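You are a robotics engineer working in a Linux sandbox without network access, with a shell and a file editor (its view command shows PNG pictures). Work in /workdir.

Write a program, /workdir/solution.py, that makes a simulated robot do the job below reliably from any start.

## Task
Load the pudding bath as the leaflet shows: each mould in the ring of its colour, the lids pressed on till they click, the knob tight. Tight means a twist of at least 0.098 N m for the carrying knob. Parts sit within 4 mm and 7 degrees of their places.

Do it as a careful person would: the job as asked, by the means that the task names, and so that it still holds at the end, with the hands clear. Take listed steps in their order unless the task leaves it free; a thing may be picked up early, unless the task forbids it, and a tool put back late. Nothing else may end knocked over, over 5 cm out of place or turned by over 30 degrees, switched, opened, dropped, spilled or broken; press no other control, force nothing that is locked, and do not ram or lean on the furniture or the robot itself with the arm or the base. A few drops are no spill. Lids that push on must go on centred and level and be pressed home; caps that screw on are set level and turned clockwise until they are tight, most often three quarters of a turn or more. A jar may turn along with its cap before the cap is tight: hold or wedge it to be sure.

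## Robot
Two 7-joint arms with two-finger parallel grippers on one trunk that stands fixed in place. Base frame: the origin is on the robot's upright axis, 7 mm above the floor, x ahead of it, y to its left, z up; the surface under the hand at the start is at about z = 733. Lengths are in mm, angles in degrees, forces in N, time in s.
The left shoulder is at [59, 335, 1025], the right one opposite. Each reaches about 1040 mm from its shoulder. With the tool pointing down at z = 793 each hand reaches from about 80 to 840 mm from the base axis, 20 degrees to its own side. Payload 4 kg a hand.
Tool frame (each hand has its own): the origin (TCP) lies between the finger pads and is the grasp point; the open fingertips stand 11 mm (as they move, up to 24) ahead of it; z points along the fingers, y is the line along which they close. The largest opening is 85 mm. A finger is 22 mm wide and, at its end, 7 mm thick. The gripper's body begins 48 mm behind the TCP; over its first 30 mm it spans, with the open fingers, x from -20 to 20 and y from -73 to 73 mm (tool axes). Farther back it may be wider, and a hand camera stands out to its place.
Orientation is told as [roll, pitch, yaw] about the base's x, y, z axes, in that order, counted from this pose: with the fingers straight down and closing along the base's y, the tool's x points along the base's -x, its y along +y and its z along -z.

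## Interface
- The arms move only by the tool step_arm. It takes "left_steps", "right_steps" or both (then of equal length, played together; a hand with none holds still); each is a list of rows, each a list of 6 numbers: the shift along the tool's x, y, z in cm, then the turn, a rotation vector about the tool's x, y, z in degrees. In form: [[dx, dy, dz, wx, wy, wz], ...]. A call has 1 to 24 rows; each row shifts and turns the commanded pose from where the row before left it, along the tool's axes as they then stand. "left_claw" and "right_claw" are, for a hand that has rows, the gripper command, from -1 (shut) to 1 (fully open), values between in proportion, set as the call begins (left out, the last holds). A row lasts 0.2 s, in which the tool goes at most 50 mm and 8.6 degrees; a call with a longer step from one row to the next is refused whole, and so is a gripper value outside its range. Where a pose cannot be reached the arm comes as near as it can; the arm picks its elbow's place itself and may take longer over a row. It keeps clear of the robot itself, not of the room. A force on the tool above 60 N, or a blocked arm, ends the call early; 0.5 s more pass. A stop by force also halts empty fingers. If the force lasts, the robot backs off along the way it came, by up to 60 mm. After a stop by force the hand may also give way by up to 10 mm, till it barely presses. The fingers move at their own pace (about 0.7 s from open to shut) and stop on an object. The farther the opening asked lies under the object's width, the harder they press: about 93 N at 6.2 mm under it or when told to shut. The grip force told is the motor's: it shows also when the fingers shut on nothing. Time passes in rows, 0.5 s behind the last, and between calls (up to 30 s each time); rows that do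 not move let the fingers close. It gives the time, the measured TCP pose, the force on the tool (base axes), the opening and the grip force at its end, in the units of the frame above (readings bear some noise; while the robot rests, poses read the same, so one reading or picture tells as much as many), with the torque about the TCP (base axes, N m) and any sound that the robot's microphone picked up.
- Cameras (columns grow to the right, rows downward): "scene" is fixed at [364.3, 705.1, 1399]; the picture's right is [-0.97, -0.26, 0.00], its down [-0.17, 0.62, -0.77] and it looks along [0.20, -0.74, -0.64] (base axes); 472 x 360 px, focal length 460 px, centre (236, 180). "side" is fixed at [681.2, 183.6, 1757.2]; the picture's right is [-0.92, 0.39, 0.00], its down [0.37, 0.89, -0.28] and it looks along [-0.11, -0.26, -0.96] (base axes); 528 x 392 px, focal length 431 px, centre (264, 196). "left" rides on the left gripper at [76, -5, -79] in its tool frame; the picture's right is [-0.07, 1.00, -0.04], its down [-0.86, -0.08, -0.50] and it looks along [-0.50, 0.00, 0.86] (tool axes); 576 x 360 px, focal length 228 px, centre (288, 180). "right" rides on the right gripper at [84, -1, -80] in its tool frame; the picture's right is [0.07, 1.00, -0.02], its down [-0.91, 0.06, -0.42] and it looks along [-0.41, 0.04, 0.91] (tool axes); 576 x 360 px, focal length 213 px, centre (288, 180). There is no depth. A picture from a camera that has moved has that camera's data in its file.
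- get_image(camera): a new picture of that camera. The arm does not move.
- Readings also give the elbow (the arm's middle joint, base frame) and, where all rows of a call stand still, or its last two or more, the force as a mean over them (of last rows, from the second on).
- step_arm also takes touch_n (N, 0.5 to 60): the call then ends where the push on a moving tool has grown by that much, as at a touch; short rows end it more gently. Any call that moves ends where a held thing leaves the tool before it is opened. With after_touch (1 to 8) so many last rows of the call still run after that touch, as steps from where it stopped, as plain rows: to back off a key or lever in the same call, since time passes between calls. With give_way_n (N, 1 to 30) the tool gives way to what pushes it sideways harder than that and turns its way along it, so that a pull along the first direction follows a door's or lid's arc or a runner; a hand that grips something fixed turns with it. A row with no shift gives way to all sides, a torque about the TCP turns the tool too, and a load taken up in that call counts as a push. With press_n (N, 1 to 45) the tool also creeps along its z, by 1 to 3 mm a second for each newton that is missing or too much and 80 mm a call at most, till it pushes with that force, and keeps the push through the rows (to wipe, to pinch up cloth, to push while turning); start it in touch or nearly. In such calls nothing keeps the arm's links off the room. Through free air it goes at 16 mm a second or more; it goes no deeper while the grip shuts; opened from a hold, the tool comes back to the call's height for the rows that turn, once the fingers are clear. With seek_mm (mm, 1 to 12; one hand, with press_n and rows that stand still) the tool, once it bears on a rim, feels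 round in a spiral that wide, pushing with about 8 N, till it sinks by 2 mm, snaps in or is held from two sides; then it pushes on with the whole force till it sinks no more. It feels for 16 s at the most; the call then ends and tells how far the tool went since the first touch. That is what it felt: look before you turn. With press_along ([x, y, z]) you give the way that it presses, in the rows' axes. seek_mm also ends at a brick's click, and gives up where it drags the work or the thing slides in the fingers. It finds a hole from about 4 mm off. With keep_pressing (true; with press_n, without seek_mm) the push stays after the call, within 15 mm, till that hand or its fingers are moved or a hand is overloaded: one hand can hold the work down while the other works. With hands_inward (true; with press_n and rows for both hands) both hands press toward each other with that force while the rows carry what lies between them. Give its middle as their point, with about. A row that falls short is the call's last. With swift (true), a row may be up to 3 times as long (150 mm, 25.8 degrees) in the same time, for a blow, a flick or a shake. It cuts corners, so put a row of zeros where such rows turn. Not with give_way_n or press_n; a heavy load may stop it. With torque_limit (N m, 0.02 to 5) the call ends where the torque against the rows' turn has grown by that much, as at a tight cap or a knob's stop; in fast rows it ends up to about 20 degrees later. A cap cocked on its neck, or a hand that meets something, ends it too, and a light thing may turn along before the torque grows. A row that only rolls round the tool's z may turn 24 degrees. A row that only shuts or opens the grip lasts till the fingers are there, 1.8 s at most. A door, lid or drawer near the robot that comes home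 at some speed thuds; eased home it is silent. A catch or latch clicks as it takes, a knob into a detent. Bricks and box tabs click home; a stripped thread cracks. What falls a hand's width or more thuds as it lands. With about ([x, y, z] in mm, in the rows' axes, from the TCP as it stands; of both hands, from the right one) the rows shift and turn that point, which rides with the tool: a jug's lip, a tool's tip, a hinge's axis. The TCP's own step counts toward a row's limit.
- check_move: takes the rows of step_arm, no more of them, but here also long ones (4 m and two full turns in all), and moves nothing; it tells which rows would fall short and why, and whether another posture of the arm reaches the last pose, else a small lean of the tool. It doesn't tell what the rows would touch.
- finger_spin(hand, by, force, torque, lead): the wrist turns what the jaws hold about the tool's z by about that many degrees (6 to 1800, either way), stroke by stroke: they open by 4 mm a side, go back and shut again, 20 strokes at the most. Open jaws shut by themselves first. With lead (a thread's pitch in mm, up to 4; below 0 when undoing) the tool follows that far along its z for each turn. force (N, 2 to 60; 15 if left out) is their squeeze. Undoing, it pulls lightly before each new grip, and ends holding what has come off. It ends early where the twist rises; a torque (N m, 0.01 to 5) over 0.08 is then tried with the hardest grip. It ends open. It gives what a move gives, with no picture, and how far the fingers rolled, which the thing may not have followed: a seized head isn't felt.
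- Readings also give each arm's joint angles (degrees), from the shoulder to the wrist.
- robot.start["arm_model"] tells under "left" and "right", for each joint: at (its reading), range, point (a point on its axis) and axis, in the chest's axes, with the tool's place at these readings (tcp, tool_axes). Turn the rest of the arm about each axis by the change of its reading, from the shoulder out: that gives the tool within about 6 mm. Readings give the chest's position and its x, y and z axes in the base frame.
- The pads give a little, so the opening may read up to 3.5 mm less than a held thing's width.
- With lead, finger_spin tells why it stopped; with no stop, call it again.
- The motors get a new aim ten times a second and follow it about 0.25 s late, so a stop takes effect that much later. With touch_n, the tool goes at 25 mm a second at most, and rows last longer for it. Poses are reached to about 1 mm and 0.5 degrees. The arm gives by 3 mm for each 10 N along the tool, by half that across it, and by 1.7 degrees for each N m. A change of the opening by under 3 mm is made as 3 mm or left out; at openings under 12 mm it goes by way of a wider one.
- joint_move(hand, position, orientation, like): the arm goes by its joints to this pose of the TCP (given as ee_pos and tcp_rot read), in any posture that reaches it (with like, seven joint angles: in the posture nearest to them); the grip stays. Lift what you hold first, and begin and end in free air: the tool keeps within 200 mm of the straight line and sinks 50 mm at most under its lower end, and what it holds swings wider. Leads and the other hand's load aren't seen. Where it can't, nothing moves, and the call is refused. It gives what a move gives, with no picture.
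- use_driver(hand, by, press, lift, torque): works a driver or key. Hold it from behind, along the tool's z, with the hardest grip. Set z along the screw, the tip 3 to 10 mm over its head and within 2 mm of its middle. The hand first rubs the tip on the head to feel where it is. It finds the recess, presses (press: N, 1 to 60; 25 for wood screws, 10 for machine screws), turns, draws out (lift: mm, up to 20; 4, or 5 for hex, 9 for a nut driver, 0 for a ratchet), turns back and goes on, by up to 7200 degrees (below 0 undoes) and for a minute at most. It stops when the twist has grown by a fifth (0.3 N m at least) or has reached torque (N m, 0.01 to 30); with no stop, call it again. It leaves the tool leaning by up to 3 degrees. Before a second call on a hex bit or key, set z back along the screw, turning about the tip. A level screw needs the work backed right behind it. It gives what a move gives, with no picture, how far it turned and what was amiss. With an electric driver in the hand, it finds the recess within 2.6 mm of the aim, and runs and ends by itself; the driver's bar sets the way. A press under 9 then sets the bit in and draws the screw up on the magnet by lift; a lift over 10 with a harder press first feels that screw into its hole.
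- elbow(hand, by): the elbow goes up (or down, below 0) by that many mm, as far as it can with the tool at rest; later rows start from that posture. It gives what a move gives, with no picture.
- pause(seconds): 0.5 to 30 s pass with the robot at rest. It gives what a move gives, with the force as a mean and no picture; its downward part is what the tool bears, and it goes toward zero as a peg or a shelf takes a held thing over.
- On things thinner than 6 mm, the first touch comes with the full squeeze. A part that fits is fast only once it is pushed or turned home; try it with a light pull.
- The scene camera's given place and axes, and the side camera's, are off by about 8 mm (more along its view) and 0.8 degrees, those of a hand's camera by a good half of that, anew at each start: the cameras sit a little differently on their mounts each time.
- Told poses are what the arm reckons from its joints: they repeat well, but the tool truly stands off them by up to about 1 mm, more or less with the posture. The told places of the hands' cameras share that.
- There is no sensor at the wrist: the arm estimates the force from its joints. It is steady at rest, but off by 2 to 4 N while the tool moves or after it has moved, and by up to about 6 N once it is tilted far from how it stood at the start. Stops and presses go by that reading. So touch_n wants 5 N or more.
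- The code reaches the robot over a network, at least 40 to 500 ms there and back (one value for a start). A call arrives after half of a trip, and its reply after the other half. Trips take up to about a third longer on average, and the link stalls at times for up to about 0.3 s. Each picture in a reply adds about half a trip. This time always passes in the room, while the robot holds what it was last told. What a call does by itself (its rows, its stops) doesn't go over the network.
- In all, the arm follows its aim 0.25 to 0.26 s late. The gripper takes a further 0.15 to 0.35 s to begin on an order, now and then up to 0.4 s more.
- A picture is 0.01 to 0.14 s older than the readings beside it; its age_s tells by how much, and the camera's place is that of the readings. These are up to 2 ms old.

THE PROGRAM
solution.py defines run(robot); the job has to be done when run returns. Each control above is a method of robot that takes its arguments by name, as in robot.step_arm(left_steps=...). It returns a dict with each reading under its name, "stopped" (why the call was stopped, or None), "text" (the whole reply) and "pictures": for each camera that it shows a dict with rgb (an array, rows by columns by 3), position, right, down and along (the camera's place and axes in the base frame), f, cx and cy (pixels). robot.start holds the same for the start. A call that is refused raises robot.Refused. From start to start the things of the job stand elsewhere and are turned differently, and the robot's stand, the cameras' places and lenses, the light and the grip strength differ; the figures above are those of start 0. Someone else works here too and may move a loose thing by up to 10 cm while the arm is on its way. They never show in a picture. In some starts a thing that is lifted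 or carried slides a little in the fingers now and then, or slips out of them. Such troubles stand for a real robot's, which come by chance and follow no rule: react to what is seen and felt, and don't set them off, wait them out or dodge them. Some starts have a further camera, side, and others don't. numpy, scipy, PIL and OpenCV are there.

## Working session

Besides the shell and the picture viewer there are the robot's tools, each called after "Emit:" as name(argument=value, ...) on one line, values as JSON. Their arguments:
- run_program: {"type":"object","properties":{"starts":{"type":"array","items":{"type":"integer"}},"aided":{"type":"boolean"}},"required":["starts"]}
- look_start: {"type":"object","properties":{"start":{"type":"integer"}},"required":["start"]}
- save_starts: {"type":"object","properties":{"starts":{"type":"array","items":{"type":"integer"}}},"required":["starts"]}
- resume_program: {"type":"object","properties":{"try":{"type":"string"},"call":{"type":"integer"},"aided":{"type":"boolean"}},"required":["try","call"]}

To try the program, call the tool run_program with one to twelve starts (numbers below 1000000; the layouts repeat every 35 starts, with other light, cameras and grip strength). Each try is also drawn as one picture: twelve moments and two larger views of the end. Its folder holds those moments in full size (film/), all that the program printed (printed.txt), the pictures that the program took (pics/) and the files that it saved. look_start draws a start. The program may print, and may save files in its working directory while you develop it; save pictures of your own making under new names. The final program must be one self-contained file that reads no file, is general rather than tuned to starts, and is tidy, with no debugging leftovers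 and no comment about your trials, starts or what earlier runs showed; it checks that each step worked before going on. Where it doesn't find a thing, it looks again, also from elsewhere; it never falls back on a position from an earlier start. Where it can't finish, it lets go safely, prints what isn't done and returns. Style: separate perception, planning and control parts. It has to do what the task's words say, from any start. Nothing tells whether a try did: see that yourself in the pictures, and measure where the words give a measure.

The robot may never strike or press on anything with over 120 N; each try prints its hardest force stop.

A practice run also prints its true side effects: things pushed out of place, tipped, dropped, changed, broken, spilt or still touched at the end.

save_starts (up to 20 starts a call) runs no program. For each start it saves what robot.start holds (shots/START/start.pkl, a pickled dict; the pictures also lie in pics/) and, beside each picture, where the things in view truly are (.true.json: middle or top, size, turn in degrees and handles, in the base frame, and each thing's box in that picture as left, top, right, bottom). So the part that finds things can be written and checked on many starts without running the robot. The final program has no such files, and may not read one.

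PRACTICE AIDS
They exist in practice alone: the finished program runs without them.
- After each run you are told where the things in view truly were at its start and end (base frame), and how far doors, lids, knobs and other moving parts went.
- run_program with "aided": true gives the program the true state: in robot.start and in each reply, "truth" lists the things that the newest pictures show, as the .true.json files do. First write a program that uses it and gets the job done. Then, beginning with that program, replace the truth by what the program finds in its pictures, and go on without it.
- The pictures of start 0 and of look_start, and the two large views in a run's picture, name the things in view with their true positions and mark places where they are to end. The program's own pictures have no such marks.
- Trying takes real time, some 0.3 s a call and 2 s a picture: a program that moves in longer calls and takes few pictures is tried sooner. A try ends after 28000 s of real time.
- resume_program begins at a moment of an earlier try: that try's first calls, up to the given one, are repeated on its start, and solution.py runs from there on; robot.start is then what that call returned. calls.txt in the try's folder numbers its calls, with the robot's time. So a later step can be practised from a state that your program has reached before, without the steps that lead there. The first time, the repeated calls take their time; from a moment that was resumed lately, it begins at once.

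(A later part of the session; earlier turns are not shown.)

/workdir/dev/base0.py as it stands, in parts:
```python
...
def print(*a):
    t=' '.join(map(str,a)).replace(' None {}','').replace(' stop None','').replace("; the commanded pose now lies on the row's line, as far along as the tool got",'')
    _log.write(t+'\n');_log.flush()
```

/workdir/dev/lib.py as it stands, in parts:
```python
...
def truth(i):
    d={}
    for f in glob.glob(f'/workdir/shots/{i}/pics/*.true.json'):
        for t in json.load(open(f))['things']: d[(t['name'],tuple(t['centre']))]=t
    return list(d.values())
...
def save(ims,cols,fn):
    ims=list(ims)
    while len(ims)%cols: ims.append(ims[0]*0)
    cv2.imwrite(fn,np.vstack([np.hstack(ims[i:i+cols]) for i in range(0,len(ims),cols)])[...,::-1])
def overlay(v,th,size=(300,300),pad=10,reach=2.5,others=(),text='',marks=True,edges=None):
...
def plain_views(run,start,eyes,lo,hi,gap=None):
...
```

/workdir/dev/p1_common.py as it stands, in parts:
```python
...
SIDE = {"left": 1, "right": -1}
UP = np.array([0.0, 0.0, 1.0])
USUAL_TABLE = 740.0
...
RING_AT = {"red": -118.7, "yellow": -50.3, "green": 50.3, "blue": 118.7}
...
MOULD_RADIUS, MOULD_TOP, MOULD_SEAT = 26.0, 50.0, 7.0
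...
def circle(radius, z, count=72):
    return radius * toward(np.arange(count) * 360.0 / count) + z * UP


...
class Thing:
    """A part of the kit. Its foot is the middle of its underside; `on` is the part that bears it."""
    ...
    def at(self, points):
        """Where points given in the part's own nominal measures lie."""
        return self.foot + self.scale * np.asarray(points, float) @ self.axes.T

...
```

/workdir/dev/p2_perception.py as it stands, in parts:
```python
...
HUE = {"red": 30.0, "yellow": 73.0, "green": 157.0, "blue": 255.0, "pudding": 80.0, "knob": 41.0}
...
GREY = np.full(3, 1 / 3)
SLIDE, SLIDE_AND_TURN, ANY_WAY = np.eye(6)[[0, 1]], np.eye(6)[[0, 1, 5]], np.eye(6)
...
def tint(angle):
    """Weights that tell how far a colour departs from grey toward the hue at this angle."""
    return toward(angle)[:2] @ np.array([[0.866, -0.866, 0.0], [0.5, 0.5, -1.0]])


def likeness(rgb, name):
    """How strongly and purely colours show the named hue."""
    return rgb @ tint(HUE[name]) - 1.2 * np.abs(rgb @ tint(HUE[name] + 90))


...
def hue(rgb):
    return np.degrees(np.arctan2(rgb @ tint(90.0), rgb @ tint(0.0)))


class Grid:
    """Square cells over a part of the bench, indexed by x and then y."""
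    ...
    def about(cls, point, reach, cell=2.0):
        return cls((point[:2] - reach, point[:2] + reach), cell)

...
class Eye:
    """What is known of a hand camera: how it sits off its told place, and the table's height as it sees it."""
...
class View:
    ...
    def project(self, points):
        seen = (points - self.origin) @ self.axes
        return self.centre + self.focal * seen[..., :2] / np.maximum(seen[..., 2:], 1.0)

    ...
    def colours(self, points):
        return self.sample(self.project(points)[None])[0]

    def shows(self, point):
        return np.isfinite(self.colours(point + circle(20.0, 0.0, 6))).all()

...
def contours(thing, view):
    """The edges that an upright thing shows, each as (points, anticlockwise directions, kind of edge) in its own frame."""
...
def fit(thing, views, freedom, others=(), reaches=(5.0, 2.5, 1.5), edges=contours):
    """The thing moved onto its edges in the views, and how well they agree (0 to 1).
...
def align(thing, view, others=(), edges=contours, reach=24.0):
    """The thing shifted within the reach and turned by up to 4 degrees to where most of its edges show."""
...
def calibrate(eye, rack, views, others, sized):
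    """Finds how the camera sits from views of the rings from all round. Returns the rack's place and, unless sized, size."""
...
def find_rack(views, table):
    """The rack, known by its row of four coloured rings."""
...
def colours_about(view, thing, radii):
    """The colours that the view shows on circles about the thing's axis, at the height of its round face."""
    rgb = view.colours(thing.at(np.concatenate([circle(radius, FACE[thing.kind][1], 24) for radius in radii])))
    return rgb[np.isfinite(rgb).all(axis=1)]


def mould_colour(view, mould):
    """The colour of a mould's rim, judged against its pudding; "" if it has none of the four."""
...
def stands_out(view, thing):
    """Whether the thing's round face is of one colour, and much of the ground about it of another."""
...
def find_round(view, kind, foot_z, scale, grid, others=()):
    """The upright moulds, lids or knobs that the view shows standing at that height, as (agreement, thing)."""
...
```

```bash
cd /workdir/dev && cat > c125.py <<'E'
from lib import *
ims=[]
for run in sys.argv[1:]:
    st=int(run.split('start')[1])
    eyes={k:Eye() for k in SIDE}
    al=plain_views(run,st,eyes,1,80);vs,cv_=al[:16],al[16:23]
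    rack=find_rack(vs,USUAL_TABLE)
    print(st,rack.foot.round(),round(rack.yaw,1),round(rack.scale,3),[ (t['centre'],t['yaw'],t['foot_top_z']) for t in truth(st) if t['name']=='mould rack'])
    for v in cv_:
        r,ag=fit(rack,[v],np.eye(6)[[0,1,2,5]],[rack],(14.,9.,5.,2.5));f=find_rack([v],USUAL_TABLE)
        print('  ',v.n,r.foot.round(),round(r.yaw,1),round(ag,2),f and f.foot.round())
        im=v.raw.copy()
        for c in contours(rack,v):
            for q in v.project(rack.at(c[0])): cv2.circle(im,tuple(np.rint(q).astype(int)),1,(255,0,255),-1)
        ims.append(cv2.resize(im,(384,240)))
    ims.append(cv2.resize(vs[4].raw.copy(),(384,240)))
save(ims,4,'/workdir/dev/o2.png')
E
python c125.py 053_start101 053_start137
cat > meas3.py <<'E'
import numpy as np
from lib import RING_AT
D={125:([624,18,-88],[623,17],[[620,132],[622,65],[625,-31],[626,-98]]),
133:([676,24,-87],[676,24],[[669,144],[674,75],[679,-26],[684,-96]]),
61:([662,33,-90],[662,34],[[661,154],[661,84],[662,-17],[664,-86]]),
100:([639,10,-93],[639,10],[[646,127],[643,59],[636,-39],[632,-107]]),
101:([611,-20,-69],[610,-21],[[570,85],[594,25],[627,-66],[651,-126]]),
102:([595,131,-79],[595,131],[[573,238],[587,176],[605,86],[617,24]]),
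103:([606,82,-97],[606,82],[[621,202],[614,132],[600,32],[592,-39]]),
104:([661,-4,-91],[661,-3],[[662,114],[662,45],[661,-53],[660,-120]]),
137:([595,131,-79],[593,131],[[572,238],[585,176],[602,86],[615,25]]),
138:([606,82,-97],[606,82],[[620,202],[612,133],[599,32],[592,-37]]),
139:([661,-3,-91],[661,-4],[[663,113],[663,46],[661,-53],[660,-121]]),
160:([624,18,-88],[624,17],[[620,132],[622,65],[625,-32],[627,-97]])}
x=np.array(list(RING_AT.values()))
for k,(p,r,m) in D.items():
    m=np.array(m,float);s=np.linalg.norm(m[0]-m[3])/abs(x[0]-x[3]);a=np.radians(p[2])
    ideal=np.array(p[:2])+s*x[:,None]*[np.cos(a),np.sin(a)]
    print(k,'rack off %.1f'%np.hypot(r[0]-p[0],r[1]-p[1]),'moulds off',np.linalg.norm(m-ideal,axis=1).round(1))
E
python meas3.py
```

```text
101 [738.  20. 740.] 97.1 0.914 [([747.0, 13.0, 777.0], 97.0, [730.0, 823.0])]
   49 [743.  13. 743.] 97.2 1.0 None
   52 [742.  13. 743.] 97.2 1.0 [742.  13. 740.]
   54 [745.  23. 744.] 97.2 1.0 [745.  21. 740.]
   57 [731.  11. 741.] 99.6 0.34 [744. -51. 740.]
   59 [735.   9. 745.] 94.6 0.3 [740. -53. 740.]
   62 [747.  11. 743.] 94.6 0.4 [750. -51. 740.]
   64 [744.   7. 746.] 94.4 0.46 [750. -58. 740.]
137 [721. 138. 740.] -92.9 0.879 [([727.0, 142.0, 781.0], -93.0, [736.0, 826.0])]
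   50 [718. 126. 741.] -95.3 0.08 [737. 170. 740.]
   53 [721. 122. 747.] -90.6 0.11 [734. 168. 740.]
   55 [722. 109. 688.] -96.8 0.18 [731. 172. 740.]
   58 [717. 124. 742.] -95.1 0.1 [732. 170. 740.]
   60 [731. 165. 736.] -93.2 0.57 [730. 166. 740.]
   63 [718. 127. 745.] -94.6 0.07 None
   65 [719. 127. 744.] -94.5 0.08 [735. 173. 740.]
125 rack off 1.4 moulds off [1.  1.7 0.8 2.3]
133 rack off 0.0 moulds off [0.7 0.7 0.9 1.7]
61 rack off 1.0 moulds off [1.4 1.  0.9 2.2]
100 rack off 0.0 moulds off [0.9 1.5 0.7 0.9]
101 rack off 1.4 moulds off [0.7 0.3 1.7 0.7]
102 rack off 0.0 moulds off [1.2 0.9 1.2 1.2]
103 rack off 0.0 moulds off [0.5 2.  1.1 1. ]
104 rack off 1.0 moulds off [1.5 0.6 1.  1.4]
137 rack off 2.0 moulds off [2.3 1.2 1.8 1. ]
138 rack off 0.0 moulds off [0.9 0.4 1.  0.8]
139 rack off 1.0 moulds off [1.  1.3 1.  1.4]
160 rack off 1.0 moulds off [0.5 1.5 1.6 1.1]
```

View /workdir/dev/o2.png

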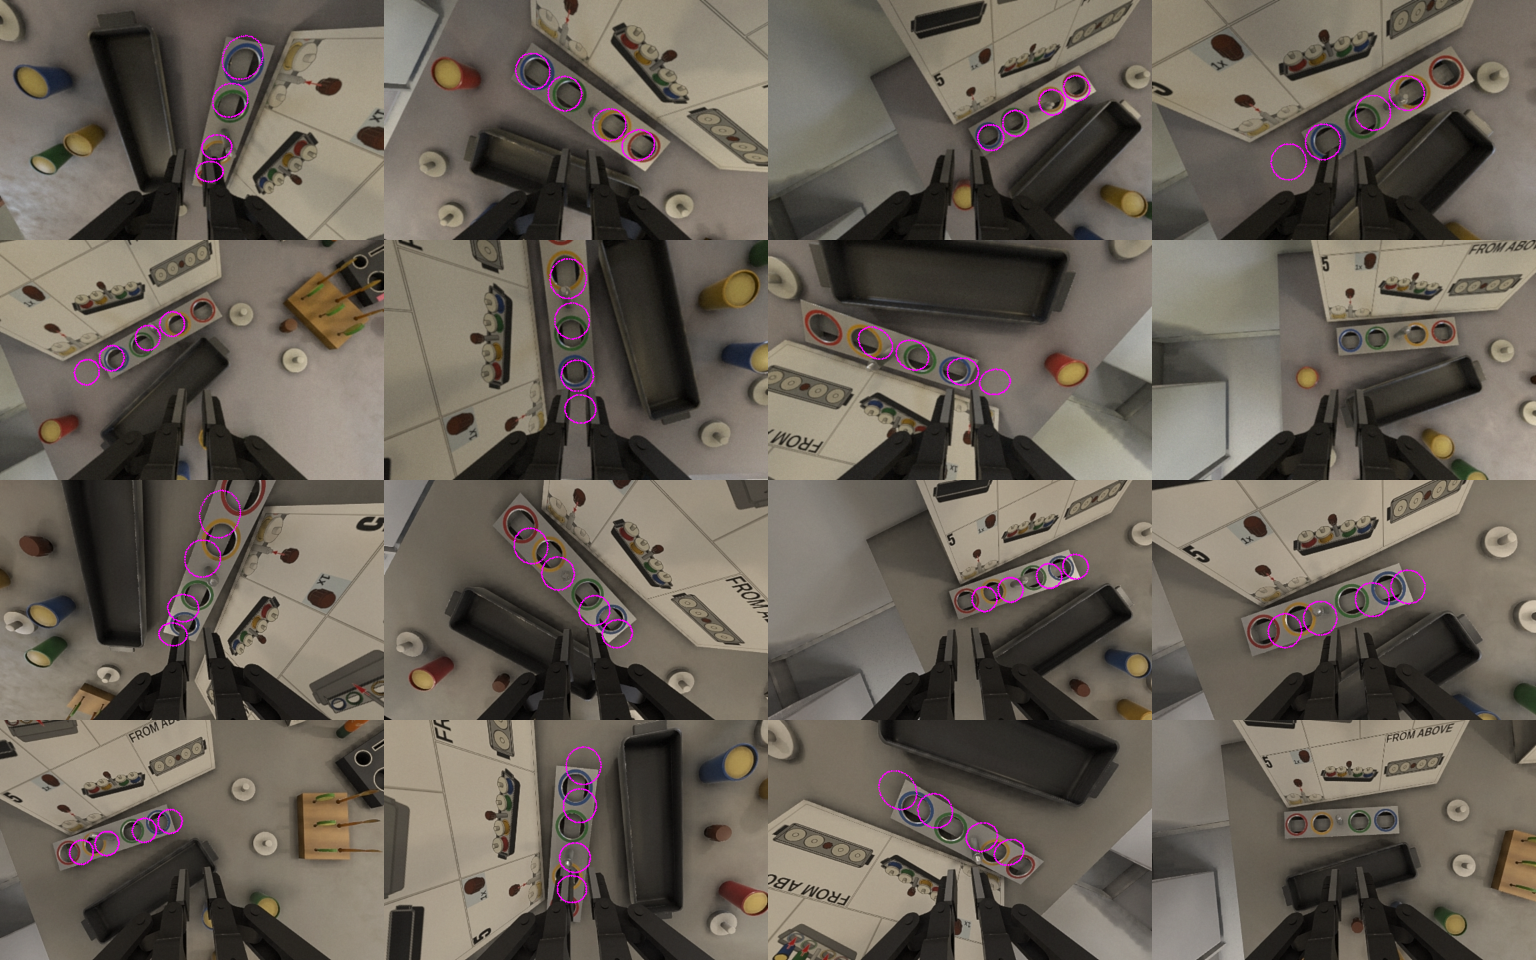

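Emit:
run_program(starts=[290,291,292,293,294,295,296,297,298,299,315,316])

```text
start 290: the program ran to its end; ended at 964 s after 440 calls; force stops 0; side effects: none; picture: runs/055_start290/film.png
truly, at the start (base frame, mm): black iron pan middle [647.0, -66.0, 754.0], turned -84.0 degrees; mould rack middle [785.0, -73.0, 783.0], turned -95.0 degrees; red pudding mould middle [553.0, -49.0, 759.0], turned -30.0 degrees; yellow pudding mould middle [434.0, -79.0, 759.0], turned 130.0 degrees; green pudding mould middle [591.0, 181.0, 759.0], turned 9.0 degrees; blue pudding mould middle [756.0, -347.0, 759.0], turned 174.0 degrees; mould lid middle [461.0, 70.0, 747.0], turned 74.0 degrees; mould lid middle [745.0, 142.0, 747.0], turned -17.0 degrees; mould lid middle [543.0, -174.0, 747.0], turned 37.0 degrees; mould lid middle [654.0, -331.0, 747.0], turned -128.0 degrees; carrying knob middle [548.0, -238.0, 748.0], turned -36.0 degrees; lime pick middle [552.0, -421.0, 769.0], turned -95.0 degrees; lime pick middle [609.0, -426.0, 769.0], turned -95.0 degrees; tasting spoon middle [548.0, -474.0, 782.0], turned -95.0 degrees; lime pick middle [665.0, -431.0, 769.0], turned -95.0 degrees; tasting spoon middle [605.0, -479.0, 782.0], turned -95.0 degrees
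truly, at the end (base frame, mm): black iron pan middle [646.0, -67.0, 754.0], turned -86.0 degrees; mould rack middle [646.0, -67.0, 789.0], turned -86.0 degrees; red pudding mould middle [637.0, 51.0, 772.0], turned -29.0 degrees; yellow pudding mould middle [642.0, -17.0, 772.0], turned 136.0 degrees; green pudding mould middle [648.0, -117.0, 772.0], turned -21.0 degrees; blue pudding mould middle [654.0, -186.0, 772.0], turned 134.0 degrees; mould lid middle [654.0, -186.0, 804.0], turned 45.0 degrees; mould lid middle [637.0, 51.0, 804.0], turned -27.0 degrees; mould lid middle [642.0, -17.0, 804.0], turned 63.0 degrees; mould lid middle [648.0, -117.0, 804.0], turned -80.0 degrees; carrying knob middle [646.0, -67.0, 839.0], turned 159.0 degrees; lime pick middle [552.0, -421.0, 769.0], turned -95.0 degrees; tasting spoon middle [548.0, -474.0, 782.0], turned -95.0 degrees; lime pick middle [609.0, -426.0, 769.0], turned -95.0 degrees; tasting spoon middle [605.0, -479.0, 782.0], turned -95.0 degrees; orange pudding pot middle [454.0, -593.0, 760.0], turned -55.0 degrees
The pudding bath is loaded.

start 291: the program ran to its end; ended at 1305 s after 703 calls; force stops 0; side effects: none; picture: runs/055_start291/film.png
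truly, at the start (base frame, mm): black iron pan middle [670.0, -38.0, 754.0], turned -84.0 degrees; mould rack middle [774.0, -3.0, 782.0], turned -88.0 degrees; red pudding mould middle [482.0, -183.0, 759.0], turned 42.0 degrees; yellow pudding mould middle [408.0, -265.0, 759.0], turned -68.0 degrees; green pudding mould middle [530.0, 207.0, 759.0], turned 105.0 degrees; blue pudding mould middle [435.0, 86.0, 759.0], turned -157.0 degrees; mould lid middle [440.0, -52.0, 747.0], turned -132.0 degrees; mould lid middle [621.0, 223.0, 747.0], turned 61.0 degrees; mould lid middle [556.0, -274.0, 747.0], turned -106.0 degrees; mould lid middle [779.0, -284.0, 747.0], turned -91.0 degrees; carrying knob middle [549.0, 65.0, 747.0], turned 62.0 degrees; lime pick middle [632.0, -386.0, 767.0], turned -55.0 degrees; lime pick middle [676.0, -356.0, 767.0], turned -55.0 degrees; lime pick middle [587.0, -418.0, 767.0], turned -55.0 degrees; tasting spoon middle [663.0, -431.0, 780.0], turned -55.0 degrees; tasting spoon middle [707.0, -400.0, 780.0], turned -55.0 degrees
truly, at the end (base frame, mm): black iron pan middle [670.0, -38.0, 754.0], turned -84.0 degrees; mould rack middle [669.0, -39.0, 788.0], turned -84.0 degrees; red pudding mould middle [656.0, 76.0, 771.0], turned 68.0 degrees; yellow pudding mould middle [665.0, 10.0, 771.0], turned -29.0 degrees; green pudding mould middle [674.0, -88.0, 771.0], turned 107.0 degrees; blue pudding mould middle [682.0, -156.0, 771.0], turned -162.0 degrees; mould lid middle [665.0, 10.0, 803.0], turned -123.0 degrees; mould lid middle [656.0, 76.0, 803.0], turned 47.0 degrees; mould lid middle [682.0, -156.0, 803.0], turned -101.0 degrees; mould lid middle [674.0, -88.0, 803.0], turned -94.0 degrees; carrying knob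 middle [669.0, -39.0, 837.0], turned 41.0 degrees; lime pick middle [587.0, -418.0, 767.0], turned -55.0 degrees; tasting spoon middle [618.0, -462.0, 780.0], turned -55.0 degrees; orange pudding pot middle [568.0, -584.0, 760.0], turned -94.0 degrees; spoon caddy middle [647.0, -408.0, 743.0], turned -55.0 degrees; pink pudding pot middle [563.0, -686.0, 760.0], turned -135.0 degrees
Mishap: no yellow mould is to be seen.
Mishap: no yellow mould is to be seen.
Mishap: no yellow mould is to be seen.
The pudding bath is loaded.

start 292: the program ran to its end; ended at 1314 s after 657 calls; force stops 0; side effects: none; picture: runs/055_start292/film.png
truly, at the start (base frame, mm): black iron pan middle [686.0, -21.0, 757.0], turned -95.0 degrees; mould rack middle [807.0, -80.0, 784.0], turned -96.0 degrees; red pudding mould middle [481.0, 19.0, 762.0], turned -143.0 degrees; yellow pudding mould middle [754.0, -317.0, 762.0], turned -163.0 degrees; green pudding mould middle [545.0, 86.0, 762.0], turned -112.0 degrees; blue pudding mould middle [786.0, 142.0, 762.0], turned 55.0 degrees; mould lid middle [558.0, 209.0, 750.0], turned 142.0 degrees; mould lid middle [531.0, -164.0, 750.0], turned 23.0 degrees; mould lid middle [423.0, -155.0, 750.0], turned -63.0 degrees; mould lid middle [613.0, -336.0, 750.0], turned 172.0 degrees; carrying knob middle [763.0, 204.0, 751.0], turned -88.0 degrees; lime pick middle [539.0, -449.0, 772.0], turned -78.0 degrees; lime pick middle [598.0, -436.0, 772.0], turned -78.0 degrees; lime pick middle [652.0, -424.0, 772.0], turned -78.0 degrees
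truly, at the end (base frame, mm): black iron pan middle [685.0, -20.0, 757.0], turned -96.0 degrees; mould rack middle [684.0, -21.0, 790.0], turned -96.0 degrees; red pudding mould middle [695.0, 91.0, 774.0], turned -136.0 degrees; yellow pudding mould middle [690.0, 28.0, 774.0], turned -115.0 degrees; green pudding mould middle [678.0, -68.0, 774.0], turned -110.0 degrees; blue pudding mould middle [673.0, -132.0, 774.0], turned 16.0 degrees; mould lid middle [695.0, 91.0, 804.0], turned 138.0 degrees; mould lid middle [690.0, 28.0, 804.0], turned 41.0 degrees; mould lid middle [678.0, -68.0, 804.0], turned -52.0 degrees; mould lid middle [673.0, -132.0, 804.0], turned -172.0 degrees; carrying knob middle [684.0, -21.0, 837.0], turned -4.0 degrees; lime pick middle [539.0, -449.0, 772.0], turned -78.0 degrees; tasting spoon middle [552.0, -500.0, 785.0], turned -78.0 degrees; lime pick middle [598.0, -436.0, 772.0], turned -78.0 degrees; tasting spoon middle [607.0, -488.0, 785.0], turned -78.0 degrees; orange pudding pot middle [461.0, -595.0, 762.0], turned -123.0 degrees
The pudding bath is loaded.

start 293: the program ran to its end; ended at 1017 s after 524 calls; force stops 0; side effects: none; picture: runs/055_start293/film.png
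truly, at the start (base frame, mm): black iron pan middle [575.0, 53.0, 755.0], turned -93.0 degrees; mould rack middle [697.0, -20.0, 784.0], turned 84.0 degrees; red pudding mould middle [453.0, 197.0, 760.0], turned -32.0 degrees; yellow pudding mould middle [395.0, 317.0, 760.0], turned -174.0 degrees; green pudding mould middle [456.0, 110.0, 760.0], turned 141.0 degrees; blue pudding mould middle [682.0, -238.0, 760.0], turned 116.0 degrees; mould lid middle [600.0, 279.0, 747.0], turned 105.0 degrees; mould lid middle [589.0, -197.0, 747.0], turned -83.0 degrees; mould lid middle [515.0, -258.0, 747.0], turned 87.0 degrees; mould lid middle [394.0, -139.0, 747.0], turned -108.0 degrees; carrying knob middle [705.0, 187.0, 748.0], turned -39.0 degrees; lime pick middle [535.0, -346.0, 768.0], turned -88.0 degrees; lime pick middle [587.0, -347.0, 768.0], turned -88.0 degrees; lime pick middle [643.0, -345.0, 768.0], turned -88.0 degrees; tasting spoon middle [535.0, -400.0, 781.0], turned -88.0 degrees; tasting spoon middle [590.0, -398.0, 781.0], turned -88.0 degrees
truly, at the end (base frame, mm): black iron pan middle [575.0, 53.0, 755.0], turned -93.0 degrees; mould rack middle [574.0, 52.0, 790.0], turned -93.0 degrees; red pudding mould middle [579.0, 173.0, 773.0], turned -30.0 degrees; yellow pudding mould middle [578.0, 102.0, 773.0], turned 152.0 degrees; green pudding mould middle [571.0, 0.0, 773.0], turned 127.0 degrees; blue pudding mould middle [569.0, -68.0, 773.0], turned 142.0 degrees; mould lid middle [579.0, 173.0, 806.0], turned 135.0 degrees; mould lid middle [578.0, 102.0, 806.0], turned -64.0 degrees; mould lid middle [569.0, -68.0, 806.0], turned 132.0 degrees; mould lid middle [571.0, 0.0, 806.0], turned -95.0 degrees; carrying knob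 middle [574.0, 52.0, 841.0], turned -87.0 degrees; tasting spoon middle [535.0, -400.0, 781.0], turned -88.0 degrees; lime pick middle [535.0, -346.0, 768.0], turned -88.0 degrees; tasting spoon middle [590.0, -398.0, 781.0], turned -88.0 degrees; lime pick middle [587.0, -347.0, 768.0], turned -88.0 degrees; spoon caddy middle [589.0, -370.0, 744.0], turned -88.0 degrees
The pudding bath is loaded.

start 294: the program ran to its end; ended at 904 s after 490 calls; force stops 0; side effects: none; picture: runs/055_start294/film.png
truly, at the start (base frame, mm): black iron pan middle [727.0, 64.0, 766.0], turned -85.0 degrees; mould rack middle [835.0, 43.0, 795.0], turned -87.0 degrees; red pudding mould middle [605.0, -51.0, 771.0], turned -79.0 degrees; yellow pudding mould middle [841.0, 251.0, 771.0], turned 138.0 degrees; green pudding mould middle [631.0, 17.0, 771.0], turned -97.0 degrees; blue pudding mould middle [588.0, 100.0, 771.0], turned 120.0 degrees; mould lid middle [559.0, 219.0, 759.0], turned 148.0 degrees; mould lid middle [736.0, 350.0, 759.0], turned -36.0 degrees; mould lid middle [514.0, -78.0, 759.0], turned -11.0 degrees; mould lid middle [612.0, -191.0, 759.0], turned -45.0 degrees; carrying knob middle [756.0, -202.0, 760.0], turned -147.0 degrees; lime pick middle [620.0, -285.0, 779.0], turned -96.0 degrees; tasting spoon middle [617.0, -335.0, 791.0], turned -96.0 degrees; lime pick middle [677.0, -291.0, 779.0], turned -96.0 degrees; tasting spoon middle [670.0, -341.0, 791.0], turned -96.0 degrees; lime pick middle [727.0, -293.0, 779.0], turned -96.0 degrees
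truly, at the end (base frame, mm): black iron pan middle [727.0, 64.0, 766.0], turned -85.0 degrees; mould rack middle [727.0, 64.0, 801.0], turned -86.0 degrees; red pudding mould middle [717.0, 184.0, 784.0], turned -33.0 degrees; yellow pudding mould middle [724.0, 114.0, 784.0], turned 130.0 degrees; green pudding mould middle [730.0, 14.0, 784.0], turned -123.0 degrees; blue pudding mould middle [736.0, -56.0, 784.0], turned 133.0 degrees; mould lid middle [724.0, 114.0, 817.0], turned 129.0 degrees; mould lid middle [717.0, 184.0, 817.0], turned -50.0 degrees; mould lid middle [730.0, 14.0, 817.0], turned -16.0 degrees; mould lid middle [736.0, -56.0, 817.0], turned -33.0 degrees; carrying knob middle [727.0, 64.0, 852.0], turned -163.0 degrees; orange pudding pot middle [555.0, -465.0, 772.0], turned -107.0 degrees; pink pudding pot middle [538.0, -548.0, 772.0], turned -45.0 degrees; tasting spoon middle [617.0, -335.0, 791.0], turned -96.0 degrees; tasting spoon middle [670.0, -341.0, 791.0], turned -96.0 degrees; lime pick middle [677.0, -291.0, 779.0], turned -96.0 degrees
Mishap: the lid is not where it was.
The pudding bath is loaded.

start 295: the program ran to its end; ended at 984 s after 516 calls; force stops 0; side effects: none; picture: runs/055_start295/film.png
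truly, at the start (base frame, mm): black iron pan middle [714.0, -75.0, 760.0], turned -97.0 degrees; mould rack middle [833.0, -100.0, 789.0], turned -95.0 degrees; red pudding mould middle [586.0, 206.0, 765.0], turned -148.0 degrees; yellow pudding mould middle [707.0, -337.0, 765.0], turned -2.0 degrees; green pudding mould middle [486.0, -165.0, 765.0], turned -20.0 degrees; blue pudding mould middle [576.0, -158.0, 765.0], turned -6.0 degrees; mould lid middle [507.0, 3.0, 752.0], turned -114.0 degrees; mould lid middle [541.0, -226.0, 752.0], turned 104.0 degrees; mould lid middle [805.0, -373.0, 752.0], turned -96.0 degrees; mould lid middle [583.0, -361.0, 752.0], turned -53.0 degrees; carrying knob middle [735.0, 180.0, 753.0], turned -92.0 degrees; lime pick middle [546.0, -451.0, 772.0], turned -77.0 degrees; lime pick middle [600.0, -438.0, 772.0], turned -76.0 degrees; lime pick middle [652.0, -426.0, 772.0], turned -77.0 degrees; tasting spoon middle [559.0, -504.0, 785.0], turned -77.0 degrees; tasting spoon middle [612.0, -491.0, 785.0], turned -77.0 degrees
truly, at the end (base frame, mm): black iron pan middle [714.0, -75.0, 760.0], turned -97.0 degrees; mould rack middle [714.0, -75.0, 795.0], turned -97.0 degrees; red pudding mould middle [728.0, 46.0, 778.0], turned -153.0 degrees; yellow pudding mould middle [721.0, -24.0, 778.0], turned 113.0 degrees; green pudding mould middle [707.0, -126.0, 778.0], turned -12.0 degrees; blue pudding mould middle [701.0, -194.0, 778.0], turned 6.0 degrees; mould lid middle [728.0, 46.0, 811.0], turned -110.0 degrees; mould lid middle [721.0, -24.0, 811.0], turned 130.0 degrees; mould lid middle [707.0, -126.0, 811.0], turned -69.0 degrees; mould lid middle [701.0, -194.0, 811.0], turned -52.0 degrees; carrying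 knob middle [714.0, -75.0, 846.0], turned -82.0 degrees; orange pudding pot middle [486.0, -609.0, 764.0], turned -69.0 degrees; spoon caddy middle [605.0, -464.0, 748.0], turned -77.0 degrees; pink pudding pot middle [482.0, -742.0, 764.0], turned -49.0 degrees
The pudding bath is loaded.

start 296: the program ran to its end; ended at 1150 s after 571 calls; force stops 0; side effects: none; picture: runs/055_start296/film.png
truly, at the start (base frame, mm): black iron pan middle [629.0, 60.0, 753.0], turned -83.0 degrees; mould rack middle [745.0, 84.0, 780.0], turned -89.0 degrees; red pudding mould middle [479.0, -146.0, 758.0], turned -109.0 degrees; yellow pudding mould middle [520.0, 35.0, 758.0], turned 22.0 degrees; green pudding mould middle [413.0, 254.0, 758.0], turned 73.0 degrees; blue pudding mould middle [669.0, 266.0, 758.0], turned -2.0 degrees; mould lid middle [567.0, 265.0, 747.0], turned 41.0 degrees; mould lid middle [553.0, -131.0, 747.0], turned -87.0 degrees; mould lid middle [484.0, -235.0, 747.0], turned 152.0 degrees; mould lid middle [687.0, -179.0, 747.0], turned 101.0 degrees; carrying knob middle [487.0, 165.0, 747.0], turned -140.0 degrees; lime pick middle [603.0, -273.0, 768.0], turned -91.0 degrees; tasting spoon middle [602.0, -327.0, 781.0], turned -91.0 degrees; lime pick middle [658.0, -274.0, 768.0], turned -91.0 degrees; tasting spoon middle [656.0, -328.0, 781.0], turned -91.0 degrees; lime pick middle [711.0, -274.0, 768.0], turned -91.0 degrees
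truly, at the end (base frame, mm): black iron pan middle [629.0, 59.0, 753.0], turned -83.0 degrees; mould rack middle [629.0, 59.0, 786.0], turned -83.0 degrees; red pudding mould middle [615.0, 169.0, 770.0], turned -77.0 degrees; yellow pudding mould middle [624.0, 107.0, 770.0], turned 20.0 degrees; green pudding mould middle [635.0, 13.0, 770.0], turned 53.0 degrees; blue pudding mould middle [643.0, -52.0, 770.0], turned -27.0 degrees; mould lid middle [615.0, 169.0, 800.0], turned 34.0 degrees; mould lid middle [624.0, 107.0, 800.0], turned -89.0 degrees; mould lid middle [643.0, -52.0, 800.0], turned 156.0 degrees; mould lid middle [635.0, 13.0, 800.0], turned 122.0 degrees; carrying knob middle [629.0, 59.0, 833.0], turned -24.0 degrees; tasting spoon middle [602.0, -327.0, 781.0], turned -91.0 degrees; orange pudding pot middle [545.0, -560.0, 761.0], turned -93.0 degrees; lime pick middle [603.0, -273.0, 768.0], turned -91.0 degrees; tasting spoon middle [656.0, -328.0, 781.0], turned -91.0 degrees; lime pick middle [658.0, -274.0, 768.0], turned -91.0 degrees
The pudding bath is loaded.

start 297: the program ran to its end; ended at 1136 s after 573 calls; force stops 0; side effects: none; picture: runs/055_start297/film.png
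truly, at the start (base frame, mm): black iron pan middle [625.0, 45.0, 759.0], turned 101.0 degrees; mould rack middle [770.0, 35.0, 785.0], turned 93.0 degrees; red pudding mould middle [513.0, -99.0, 763.0], turned 70.0 degrees; yellow pudding mould middle [534.0, 32.0, 763.0], turned 111.0 degrees; green pudding mould middle [443.0, -146.0, 763.0], turned 33.0 degrees; blue pudding mould middle [796.0, -180.0, 763.0], turned -28.0 degrees; mould lid middle [378.0, 91.0, 752.0], turned -28.0 degrees; mould lid middle [491.0, 209.0, 752.0], turned -127.0 degrees; mould lid middle [689.0, -269.0, 752.0], turned 42.0 degrees; mould lid middle [820.0, -290.0, 752.0], turned -138.0 degrees; carrying knob middle [434.0, -303.0, 753.0], turned 34.0 degrees; lime pick middle [660.0, -431.0, 773.0], turned -80.0 degrees; lime pick middle [714.0, -421.0, 773.0], turned -80.0 degrees; tasting spoon middle [671.0, -480.0, 786.0], turned -80.0 degrees; tasting spoon middle [724.0, -470.0, 786.0], turned -80.0 degrees; lime pick middle [767.0, -412.0, 773.0], turned -80.0 degrees
truly, at the end (base frame, mm): black iron pan middle [625.0, 45.0, 759.0], turned 101.0 degrees; mould rack middle [625.0, 45.0, 791.0], turned -80.0 degrees; red pudding mould middle [605.0, 154.0, 775.0], turned 90.0 degrees; yellow pudding mould middle [618.0, 92.0, 775.0], turned 97.0 degrees; green pudding mould middle [633.0, -1.0, 775.0], turned 64.0 degrees; blue pudding mould middle [645.0, -63.0, 775.0], turned -14.0 degrees; mould lid middle [618.0, 92.0, 805.0], turned -22.0 degrees; mould lid middle [605.0, 154.0, 805.0], turned -127.0 degrees; mould lid middle [633.0, -1.0, 805.0], turned 81.0 degrees; mould lid middle [645.0, -63.0, 805.0], turned -124.0 degrees; carrying knob middle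 [625.0, 45.0, 838.0], turned -69.0 degrees; lime pick middle [660.0, -431.0, 773.0], turned -80.0 degrees; orange pudding pot middle [605.0, -552.0, 766.0], turned -47.0 degrees; tasting spoon middle [671.0, -480.0, 786.0], turned -80.0 degrees; lime pick middle [714.0, -421.0, 773.0], turned -80.0 degrees; tasting spoon middle [724.0, -470.0, 786.0], turned -80.0 degrees
The pudding bath is loaded.

start 298: the program ran to its end; ended at 875 s after 459 calls; force stops 0; side effects: none; picture: runs/055_start298/film.png
truly, at the start (base frame, mm): black iron pan middle [642.0, -66.0, 761.0], turned -93.0 degrees; mould rack middle [765.0, -162.0, 789.0], turned -93.0 degrees; red pudding mould middle [514.0, -255.0, 766.0], turned -169.0 degrees; yellow pudding mould middle [428.0, -25.0, 766.0], turned -15.0 degrees; green pudding mould middle [389.0, -181.0, 766.0], turned 99.0 degrees; blue pudding mould middle [500.0, -119.0, 766.0], turned -123.0 degrees; mould lid middle [465.0, 111.0, 754.0], turned -160.0 degrees; mould lid middle [832.0, -437.0, 754.0], turned -18.0 degrees; mould lid middle [433.0, -363.0, 754.0], turned -94.0 degrees; mould lid middle [660.0, -376.0, 754.0], turned -73.0 degrees; carrying knob middle [561.0, 16.0, 755.0], turned 138.0 degrees; lime pick middle [477.0, -445.0, 775.0], turned -101.0 degrees; lime pick middle [531.0, -456.0, 775.0], turned -101.0 degrees; lime pick middle [582.0, -468.0, 775.0], turned -101.0 degrees; tasting spoon middle [467.0, -498.0, 788.0], turned -101.0 degrees; tasting spoon middle [520.0, -509.0, 788.0], turned -101.0 degrees
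truly, at the end (base frame, mm): black iron pan middle [642.0, -66.0, 761.0], turned -93.0 degrees; mould rack middle [643.0, -67.0, 795.0], turned -94.0 degrees; red pudding mould middle [649.0, 48.0, 779.0], turned -146.0 degrees; yellow pudding mould middle [647.0, -18.0, 779.0], turned -18.0 degrees; green pudding mould middle [639.0, -115.0, 779.0], turned 109.0 degrees; blue pudding mould middle [636.0, -182.0, 779.0], turned -109.0 degrees; mould lid middle [649.0, 48.0, 810.0], turned -157.0 degrees; mould lid middle [636.0, -182.0, 810.0], turned 0.0 degrees; mould lid middle [639.0, -115.0, 810.0], turned -54.0 degrees; mould lid middle [647.0, -18.0, 810.0], turned -35.0 degrees; carrying knob middle [643.0, -67.0, 844.0], turned 30.0 degrees; lime pick middle [477.0, -445.0, 775.0], turned -101.0 degrees; tasting spoon middle [467.0, -498.0, 788.0], turned -101.0 degrees; lime pick middle [531.0, -456.0, 775.0], turned -101.0 degrees; tasting spoon middle [520.0, -509.0, 788.0], turned -101.0 degrees; spoon caddy middle [525.0, -481.0, 751.0], turned -101.0 degrees
The pudding bath is loaded.

start 299: the program ran to its end; ended at 893 s after 458 calls; force stops 0; side effects: none; picture: runs/055_start299/film.png
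truly, at the start (base frame, mm): black iron pan middle [635.0, 24.0, 755.0], turned -92.0 degrees; mould rack middle [746.0, -74.0, 785.0], turned 86.0 degrees; red pudding mould middle [416.0, -174.0, 760.0], turned -78.0 degrees; yellow pudding mould middle [542.0, 5.0, 760.0], turned 134.0 degrees; green pudding mould middle [425.0, 213.0, 760.0], turned 83.0 degrees; blue pudding mould middle [470.0, 36.0, 760.0], turned -12.0 degrees; mould lid middle [687.0, 272.0, 748.0], turned -120.0 degrees; mould lid middle [769.0, 318.0, 748.0], turned 94.0 degrees; mould lid middle [814.0, -317.0, 748.0], turned -14.0 degrees; mould lid middle [569.0, -203.0, 748.0], turned 130.0 degrees; carrying knob middle [485.0, -77.0, 748.0], turned 162.0 degrees; lime pick middle [560.0, -328.0, 769.0], turned -82.0 degrees; lime pick middle [617.0, -320.0, 769.0], turned -82.0 degrees; tasting spoon middle [566.0, -381.0, 783.0], turned -82.0 degrees; tasting spoon middle [623.0, -374.0, 783.0], turned -82.0 degrees; lime pick middle [674.0, -312.0, 769.0], turned -82.0 degrees
truly, at the end (base frame, mm): black iron pan middle [636.0, 24.0, 755.0], turned -93.0 degrees; mould rack middle [635.0, 25.0, 791.0], turned -93.0 degrees; red pudding mould middle [641.0, 148.0, 774.0], turned -48.0 degrees; yellow pudding mould middle [638.0, 77.0, 774.0], turned 118.0 degrees; green pudding mould middle [632.0, -27.0, 774.0], turned 59.0 degrees; blue pudding mould middle [628.0, -98.0, 774.0], turned -11.0 degrees; mould lid middle [641.0, 148.0, 807.0], turned -130.0 degrees; mould lid middle [638.0, 77.0, 807.0], turned 59.0 degrees; mould lid middle [628.0, -98.0, 807.0], turned 6.0 degrees; mould lid middle [632.0, -27.0, 807.0], turned 147.0 degrees; carrying knob middle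 [635.0, 25.0, 844.0], turned -98.0 degrees; orange pudding pot middle [493.0, -445.0, 760.0], turned -125.0 degrees; tasting spoon middle [566.0, -381.0, 783.0], turned -82.0 degrees; lime pick middle [560.0, -328.0, 769.0], turned -82.0 degrees; tasting spoon middle [623.0, -374.0, 783.0], turned -82.0 degrees; pink pudding pot middle [459.0, -627.0, 760.0], turned -84.0 degrees
The pudding bath is loaded.

start 315: the program ran to its end; ended at 1280 s after 598 calls; force stops 0; side effects: none; picture: runs/055_start315/film.png
truly, at the start (base frame, mm): black iron pan middle [628.0, 10.0, 752.0], turned -79.0 degrees; mould rack middle [752.0, -40.0, 778.0], turned 95.0 degrees; red pudding mould middle [581.0, -268.0, 756.0], turned -68.0 degrees; yellow pudding mould middle [433.0, -20.0, 756.0], turned -83.0 degrees; green pudding mould middle [399.0, 92.0, 756.0], turned 169.0 degrees; blue pudding mould middle [509.0, 135.0, 756.0], turned -50.0 degrees; mould lid middle [527.0, 289.0, 745.0], turned -3.0 degrees; mould lid middle [657.0, 248.0, 745.0], turned 160.0 degrees; mould lid middle [540.0, -86.0, 745.0], turned 82.0 degrees; mould lid middle [511.0, -168.0, 745.0], turned 150.0 degrees; carrying knob middle [806.0, -259.0, 746.0], turned -172.0 degrees; lime pick middle [587.0, -363.0, 768.0], turned -57.0 degrees; lime pick middle [635.0, -331.0, 768.0], turned -57.0 degrees; lime pick middle [682.0, -300.0, 768.0], turned -57.0 degrees; tasting spoon middle [616.0, -407.0, 781.0], turned -57.0 degrees; tasting spoon middle [664.0, -376.0, 781.0], turned -57.0 degrees
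truly, at the end (base frame, mm): black iron pan middle [628.0, 10.0, 752.0], turned -79.0 degrees; mould rack middle [628.0, 8.0, 784.0], turned -79.0 degrees; red pudding mould middle [606.0, 116.0, 768.0], turned -50.0 degrees; yellow pudding mould middle [620.0, 54.0, 768.0], turned -80.0 degrees; green pudding mould middle [637.0, -38.0, 768.0], turned 165.0 degrees; blue pudding mould middle [650.0, -101.0, 768.0], turned -40.0 degrees; mould lid middle [650.0, -101.0, 798.0], turned -32.0 degrees; mould lid middle [606.0, 116.0, 798.0], turned 147.0 degrees; mould lid middle [620.0, 54.0, 798.0], turned 85.0 degrees; mould lid middle [637.0, -38.0, 798.0], turned -174.0 degrees; carrying knob middle [628.0, 8.0, 831.0], turned 40.0 degrees; lime pick middle [587.0, -363.0, 768.0], turned -57.0 degrees; orange pudding pot middle [514.0, -510.0, 757.0], turned -81.0 degrees; tasting spoon middle [616.0, -407.0, 781.0], turned -57.0 degrees; lime pick middle [635.0, -331.0, 768.0], turned -57.0 degrees; tasting spoon middle [664.0, -376.0, 781.0], turned -57.0 degrees
The pudding bath is loaded.

start 316: the program ran to its end; ended at 994 s after 496 calls; force stops 0; side effects: none; picture: runs/055_start316/film.png
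truly, at the start (base frame, mm): black iron pan middle [650.0, -139.0, 753.0], turned -88.0 degrees; mould rack middle [769.0, -223.0, 780.0], turned -97.0 degrees; red pudding mould middle [547.0, -157.0, 758.0], turned -1.0 degrees; yellow pudding mould middle [753.0, 66.0, 758.0], turned 178.0 degrees; green pudding mould middle [478.0, -224.0, 758.0], turned -93.0 degrees; blue pudding mould middle [480.0, -402.0, 758.0], turned 151.0 degrees; mould lid middle [455.0, 85.0, 747.0], turned -6.0 degrees; mould lid middle [535.0, -288.0, 747.0], turned 176.0 degrees; mould lid middle [645.0, -369.0, 747.0], turned -97.0 degrees; mould lid middle [840.0, -399.0, 747.0], turned 18.0 degrees; carrying knob middle [581.0, 99.0, 747.0], turned 101.0 degrees; lime pick middle [535.0, -468.0, 767.0], turned -98.0 degrees; lime pick middle [589.0, -476.0, 767.0], turned -98.0 degrees; tasting spoon middle [529.0, -518.0, 780.0], turned -99.0 degrees; lime pick middle [642.0, -484.0, 767.0], turned -98.0 degrees; tasting spoon middle [582.0, -526.0, 780.0], turned -99.0 degrees
truly, at the end (base frame, mm): black iron pan middle [650.0, -139.0, 753.0], turned -88.0 degrees; mould rack middle [649.0, -138.0, 786.0], turned -89.0 degrees; red pudding mould middle [646.0, -27.0, 770.0], turned 5.0 degrees; yellow pudding mould middle [648.0, -90.0, 770.0], turned -180.0 degrees; green pudding mould middle [650.0, -185.0, 770.0], turned -70.0 degrees; blue pudding mould middle [653.0, -250.0, 770.0], turned -173.0 degrees; mould lid middle [646.0, -27.0, 800.0], turned -9.0 degrees; mould lid middle [648.0, -90.0, 800.0], turned -153.0 degrees; mould lid middle [650.0, -185.0, 800.0], turned -55.0 degrees; mould lid middle [653.0, -250.0, 800.0], turned 24.0 degrees; carrying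 knob middle [649.0, -138.0, 833.0], turned -56.0 degrees; lime pick middle [535.0, -468.0, 767.0], turned -98.0 degrees; tasting spoon middle [529.0, -518.0, 780.0], turned -99.0 degrees; lime pick middle [589.0, -476.0, 767.0], turned -98.0 degrees; tasting spoon middle [582.0, -526.0, 780.0], turned -99.0 degrees; spoon caddy middle [586.0, -498.0, 744.0], turned -99.0 degrees
The pudding bath is loaded.
```

Emit:
save_starts(starts=[291])

```text
shots/291: start.pkl, pics/000_scene.true.json, pics/000_right.true.json, pics/000_left.true.json, pics/000_side.true.json
```

```bash
cd /workdir/dev && cat > c291.py <<'E'
from lib import *
run,st='055_start291',291
eyes={k:Eye() for k in SIDE}
al=plain_views(run,st,eyes,1,80);vs,cv_=al[:16],al[16:23]
rack=find_rack(vs,USUAL_TABLE)
rack=calibrate(cv_[0].eye,rack,cv_,[rack],False);T=cv_[0].eye.table;S=rack.scale
print(T,S)
P=np.array([408,-265,T]);ims=[]
for v in vs:
    m=Thing('mould',P,S)
    if not v.shows(m.at(48*UP)): continue
    f=[(round(a,2),t.name,t.foot.round()) for a,t in find_round(v,'mould',T,S,Grid.about(P,60.))]
    m=align(m,v);m,a0=fit(m,[v],SLIDE,(),(4.,));c=mould_colour(v,m);m.colour='yellow';m2,a=fit(m,[v],SLIDE,(),(4.,2.5))
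    band=np.stack([v.colours(m.at(circle(r,MOULD_TOP))) for r in np.arange(21.5,28)]);band=band[:,np.isfinite(band).all(axis=(0,2))];band=band/np.median(band@GREY)
    face=colours_about(v,m,(6.,12.));fm=np.median(face,axis=0)
    print(v.n,f,'|',m.foot.round(),round(a0,2),repr(c),'a',round(a,2),stands_out(v,m2),'hue %.0f'%hue(fm),'lk %.2f'%(likeness(fm,'pudding')/(fm@GREY)),'L %.2f'%(fm@GREY),'y %.2f'%np.median(band[2]@tint(HUE['yellow'])),'red %.3f'%np.median((band@tint(hue(fm)+86)).min(axis=0)))
    ims.append(overlay(v,m,(200,200),14,text=str(v.n),marks=False))
save(ims,6,'/workdir/dev/o3.png')
E
python c291.py
```

```text
732.7152557379651 0.9819784617675318
10 [(0.91, 'yellow mould', array([ 404., -270.,  733.]))] | [ 404. -268.  733.] 0.93 'yellow' a 0.91 True hue 81 lk 0.46 L 1.55 y 0.55 red -0.042
28 [] | [ 409. -264.  733.] 0.88 '' a 0.68 True hue 100 lk 0.21 L 1.23 y 0.54 red -0.168
30 [] | [ 407. -264.  733.] 0.94 '' a 0.58 True hue 100 lk 0.19 L 1.31 y 0.46 red -0.166
44 [(0.64, 'red mould', array([ 408., -265.,  733.]))] | [ 410. -265.  733.] 0.72 'red' a 0.86 True hue 89 lk 0.36 L 1.21 y 0.57 red -0.103
```

View /workdir/dev/o3.png

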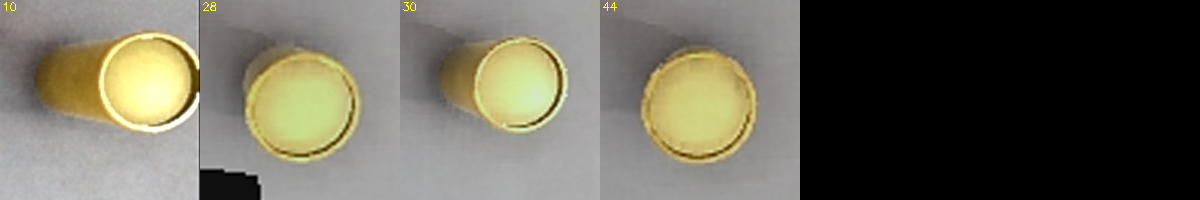

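```bash
cd /workdir/dev && cat > c292.py <<'E'
from lib import *
run,st='055_start291',291
eyes={k:Eye() for k in SIDE}
al=plain_views(run,st,eyes,1,80);vs=al[:16];T=732.7;S=.982
ims=[]
for v in vs:
    for nm,P in (('yellow',[409,-264]),('red',[482,-183]),('blue',[435,86])):
        m=Thing('mould',np.array([*P,T]),S)
        if not v.shows(m.at(48*UP)) or v.n<25: continue
        m=align(m,v)
        def raw(r,z=48):
            uv=np.rint(v.project(m.at(circle(r,z,24)))).astype(int);uv=np.clip(uv,0,[575,359]);return np.median(v.raw[uv[:,1],uv[:,0]],axis=0)
        print(v.n,nm,raw(6),raw(12),raw(19),raw(24.5,50),'table',np.nanmedian(((v.raw+1.)/v.rgb).reshape(-1,3),axis=0).round())
save([cv2.resize(v.raw.copy(),(480,300)) for v in (vs[8],vs[9],vs[15])],3,'o4.png')
E
python c292.py
```

```text
28 yellow [255.  250.5 147. ] [255.  249.5 146. ] [252.5 220.  124. ] [216.5 181.   99. ] table [190. 173. 163.]
28 red [255.  242.5 141.5] [255.  238.  139.5] [250.5 210.  119.5] [181.5  97.5  66.5] table [190. 173. 163.]
28 blue [255.  224.5 131.5] [254. 219. 128.] [226.5 189.5 111. ] [ 92.5  96.5 110.5] table [190. 173. 163.]
30 yellow [255.  250.5 154. ] [255.  242.5 148.5] [250.  215.  127.5] [175.5 133.5  60.5] table [180. 163. 154.]
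30 red [255.  231.5 136. ] [255. 229. 135.] [240.5 197.5 115.5] [158.5  89.   66. ] table [180. 163. 154.]
30 blue [255.  218.  126.5] [255.  217.5 126. ] [218.5 183.5 106. ] [ 95.5 105.5 129. ] table [180. 163. 154.]
33 blue [244.  206.5 121. ] [242.  204.5 119. ] [216.  180.5 105. ] [78.  76.  97.5] table [159. 144. 136.]
44 yellow [255.  229.  132.5] [254.5 225.  128.5] [243.5 202.5 112.5] [199. 160. 102.] table [184. 167. 157.]
44 red [255. 228. 132.] [255. 226. 130.] [230.  186.5 105. ] [185.5  93.   66. ] table [184. 167. 157.]
44 blue [243. 205. 119.] [237. 199. 117.] [214.5 180.  103.5] [73.  73.5 93.5] table [184. 167. 157.]
```

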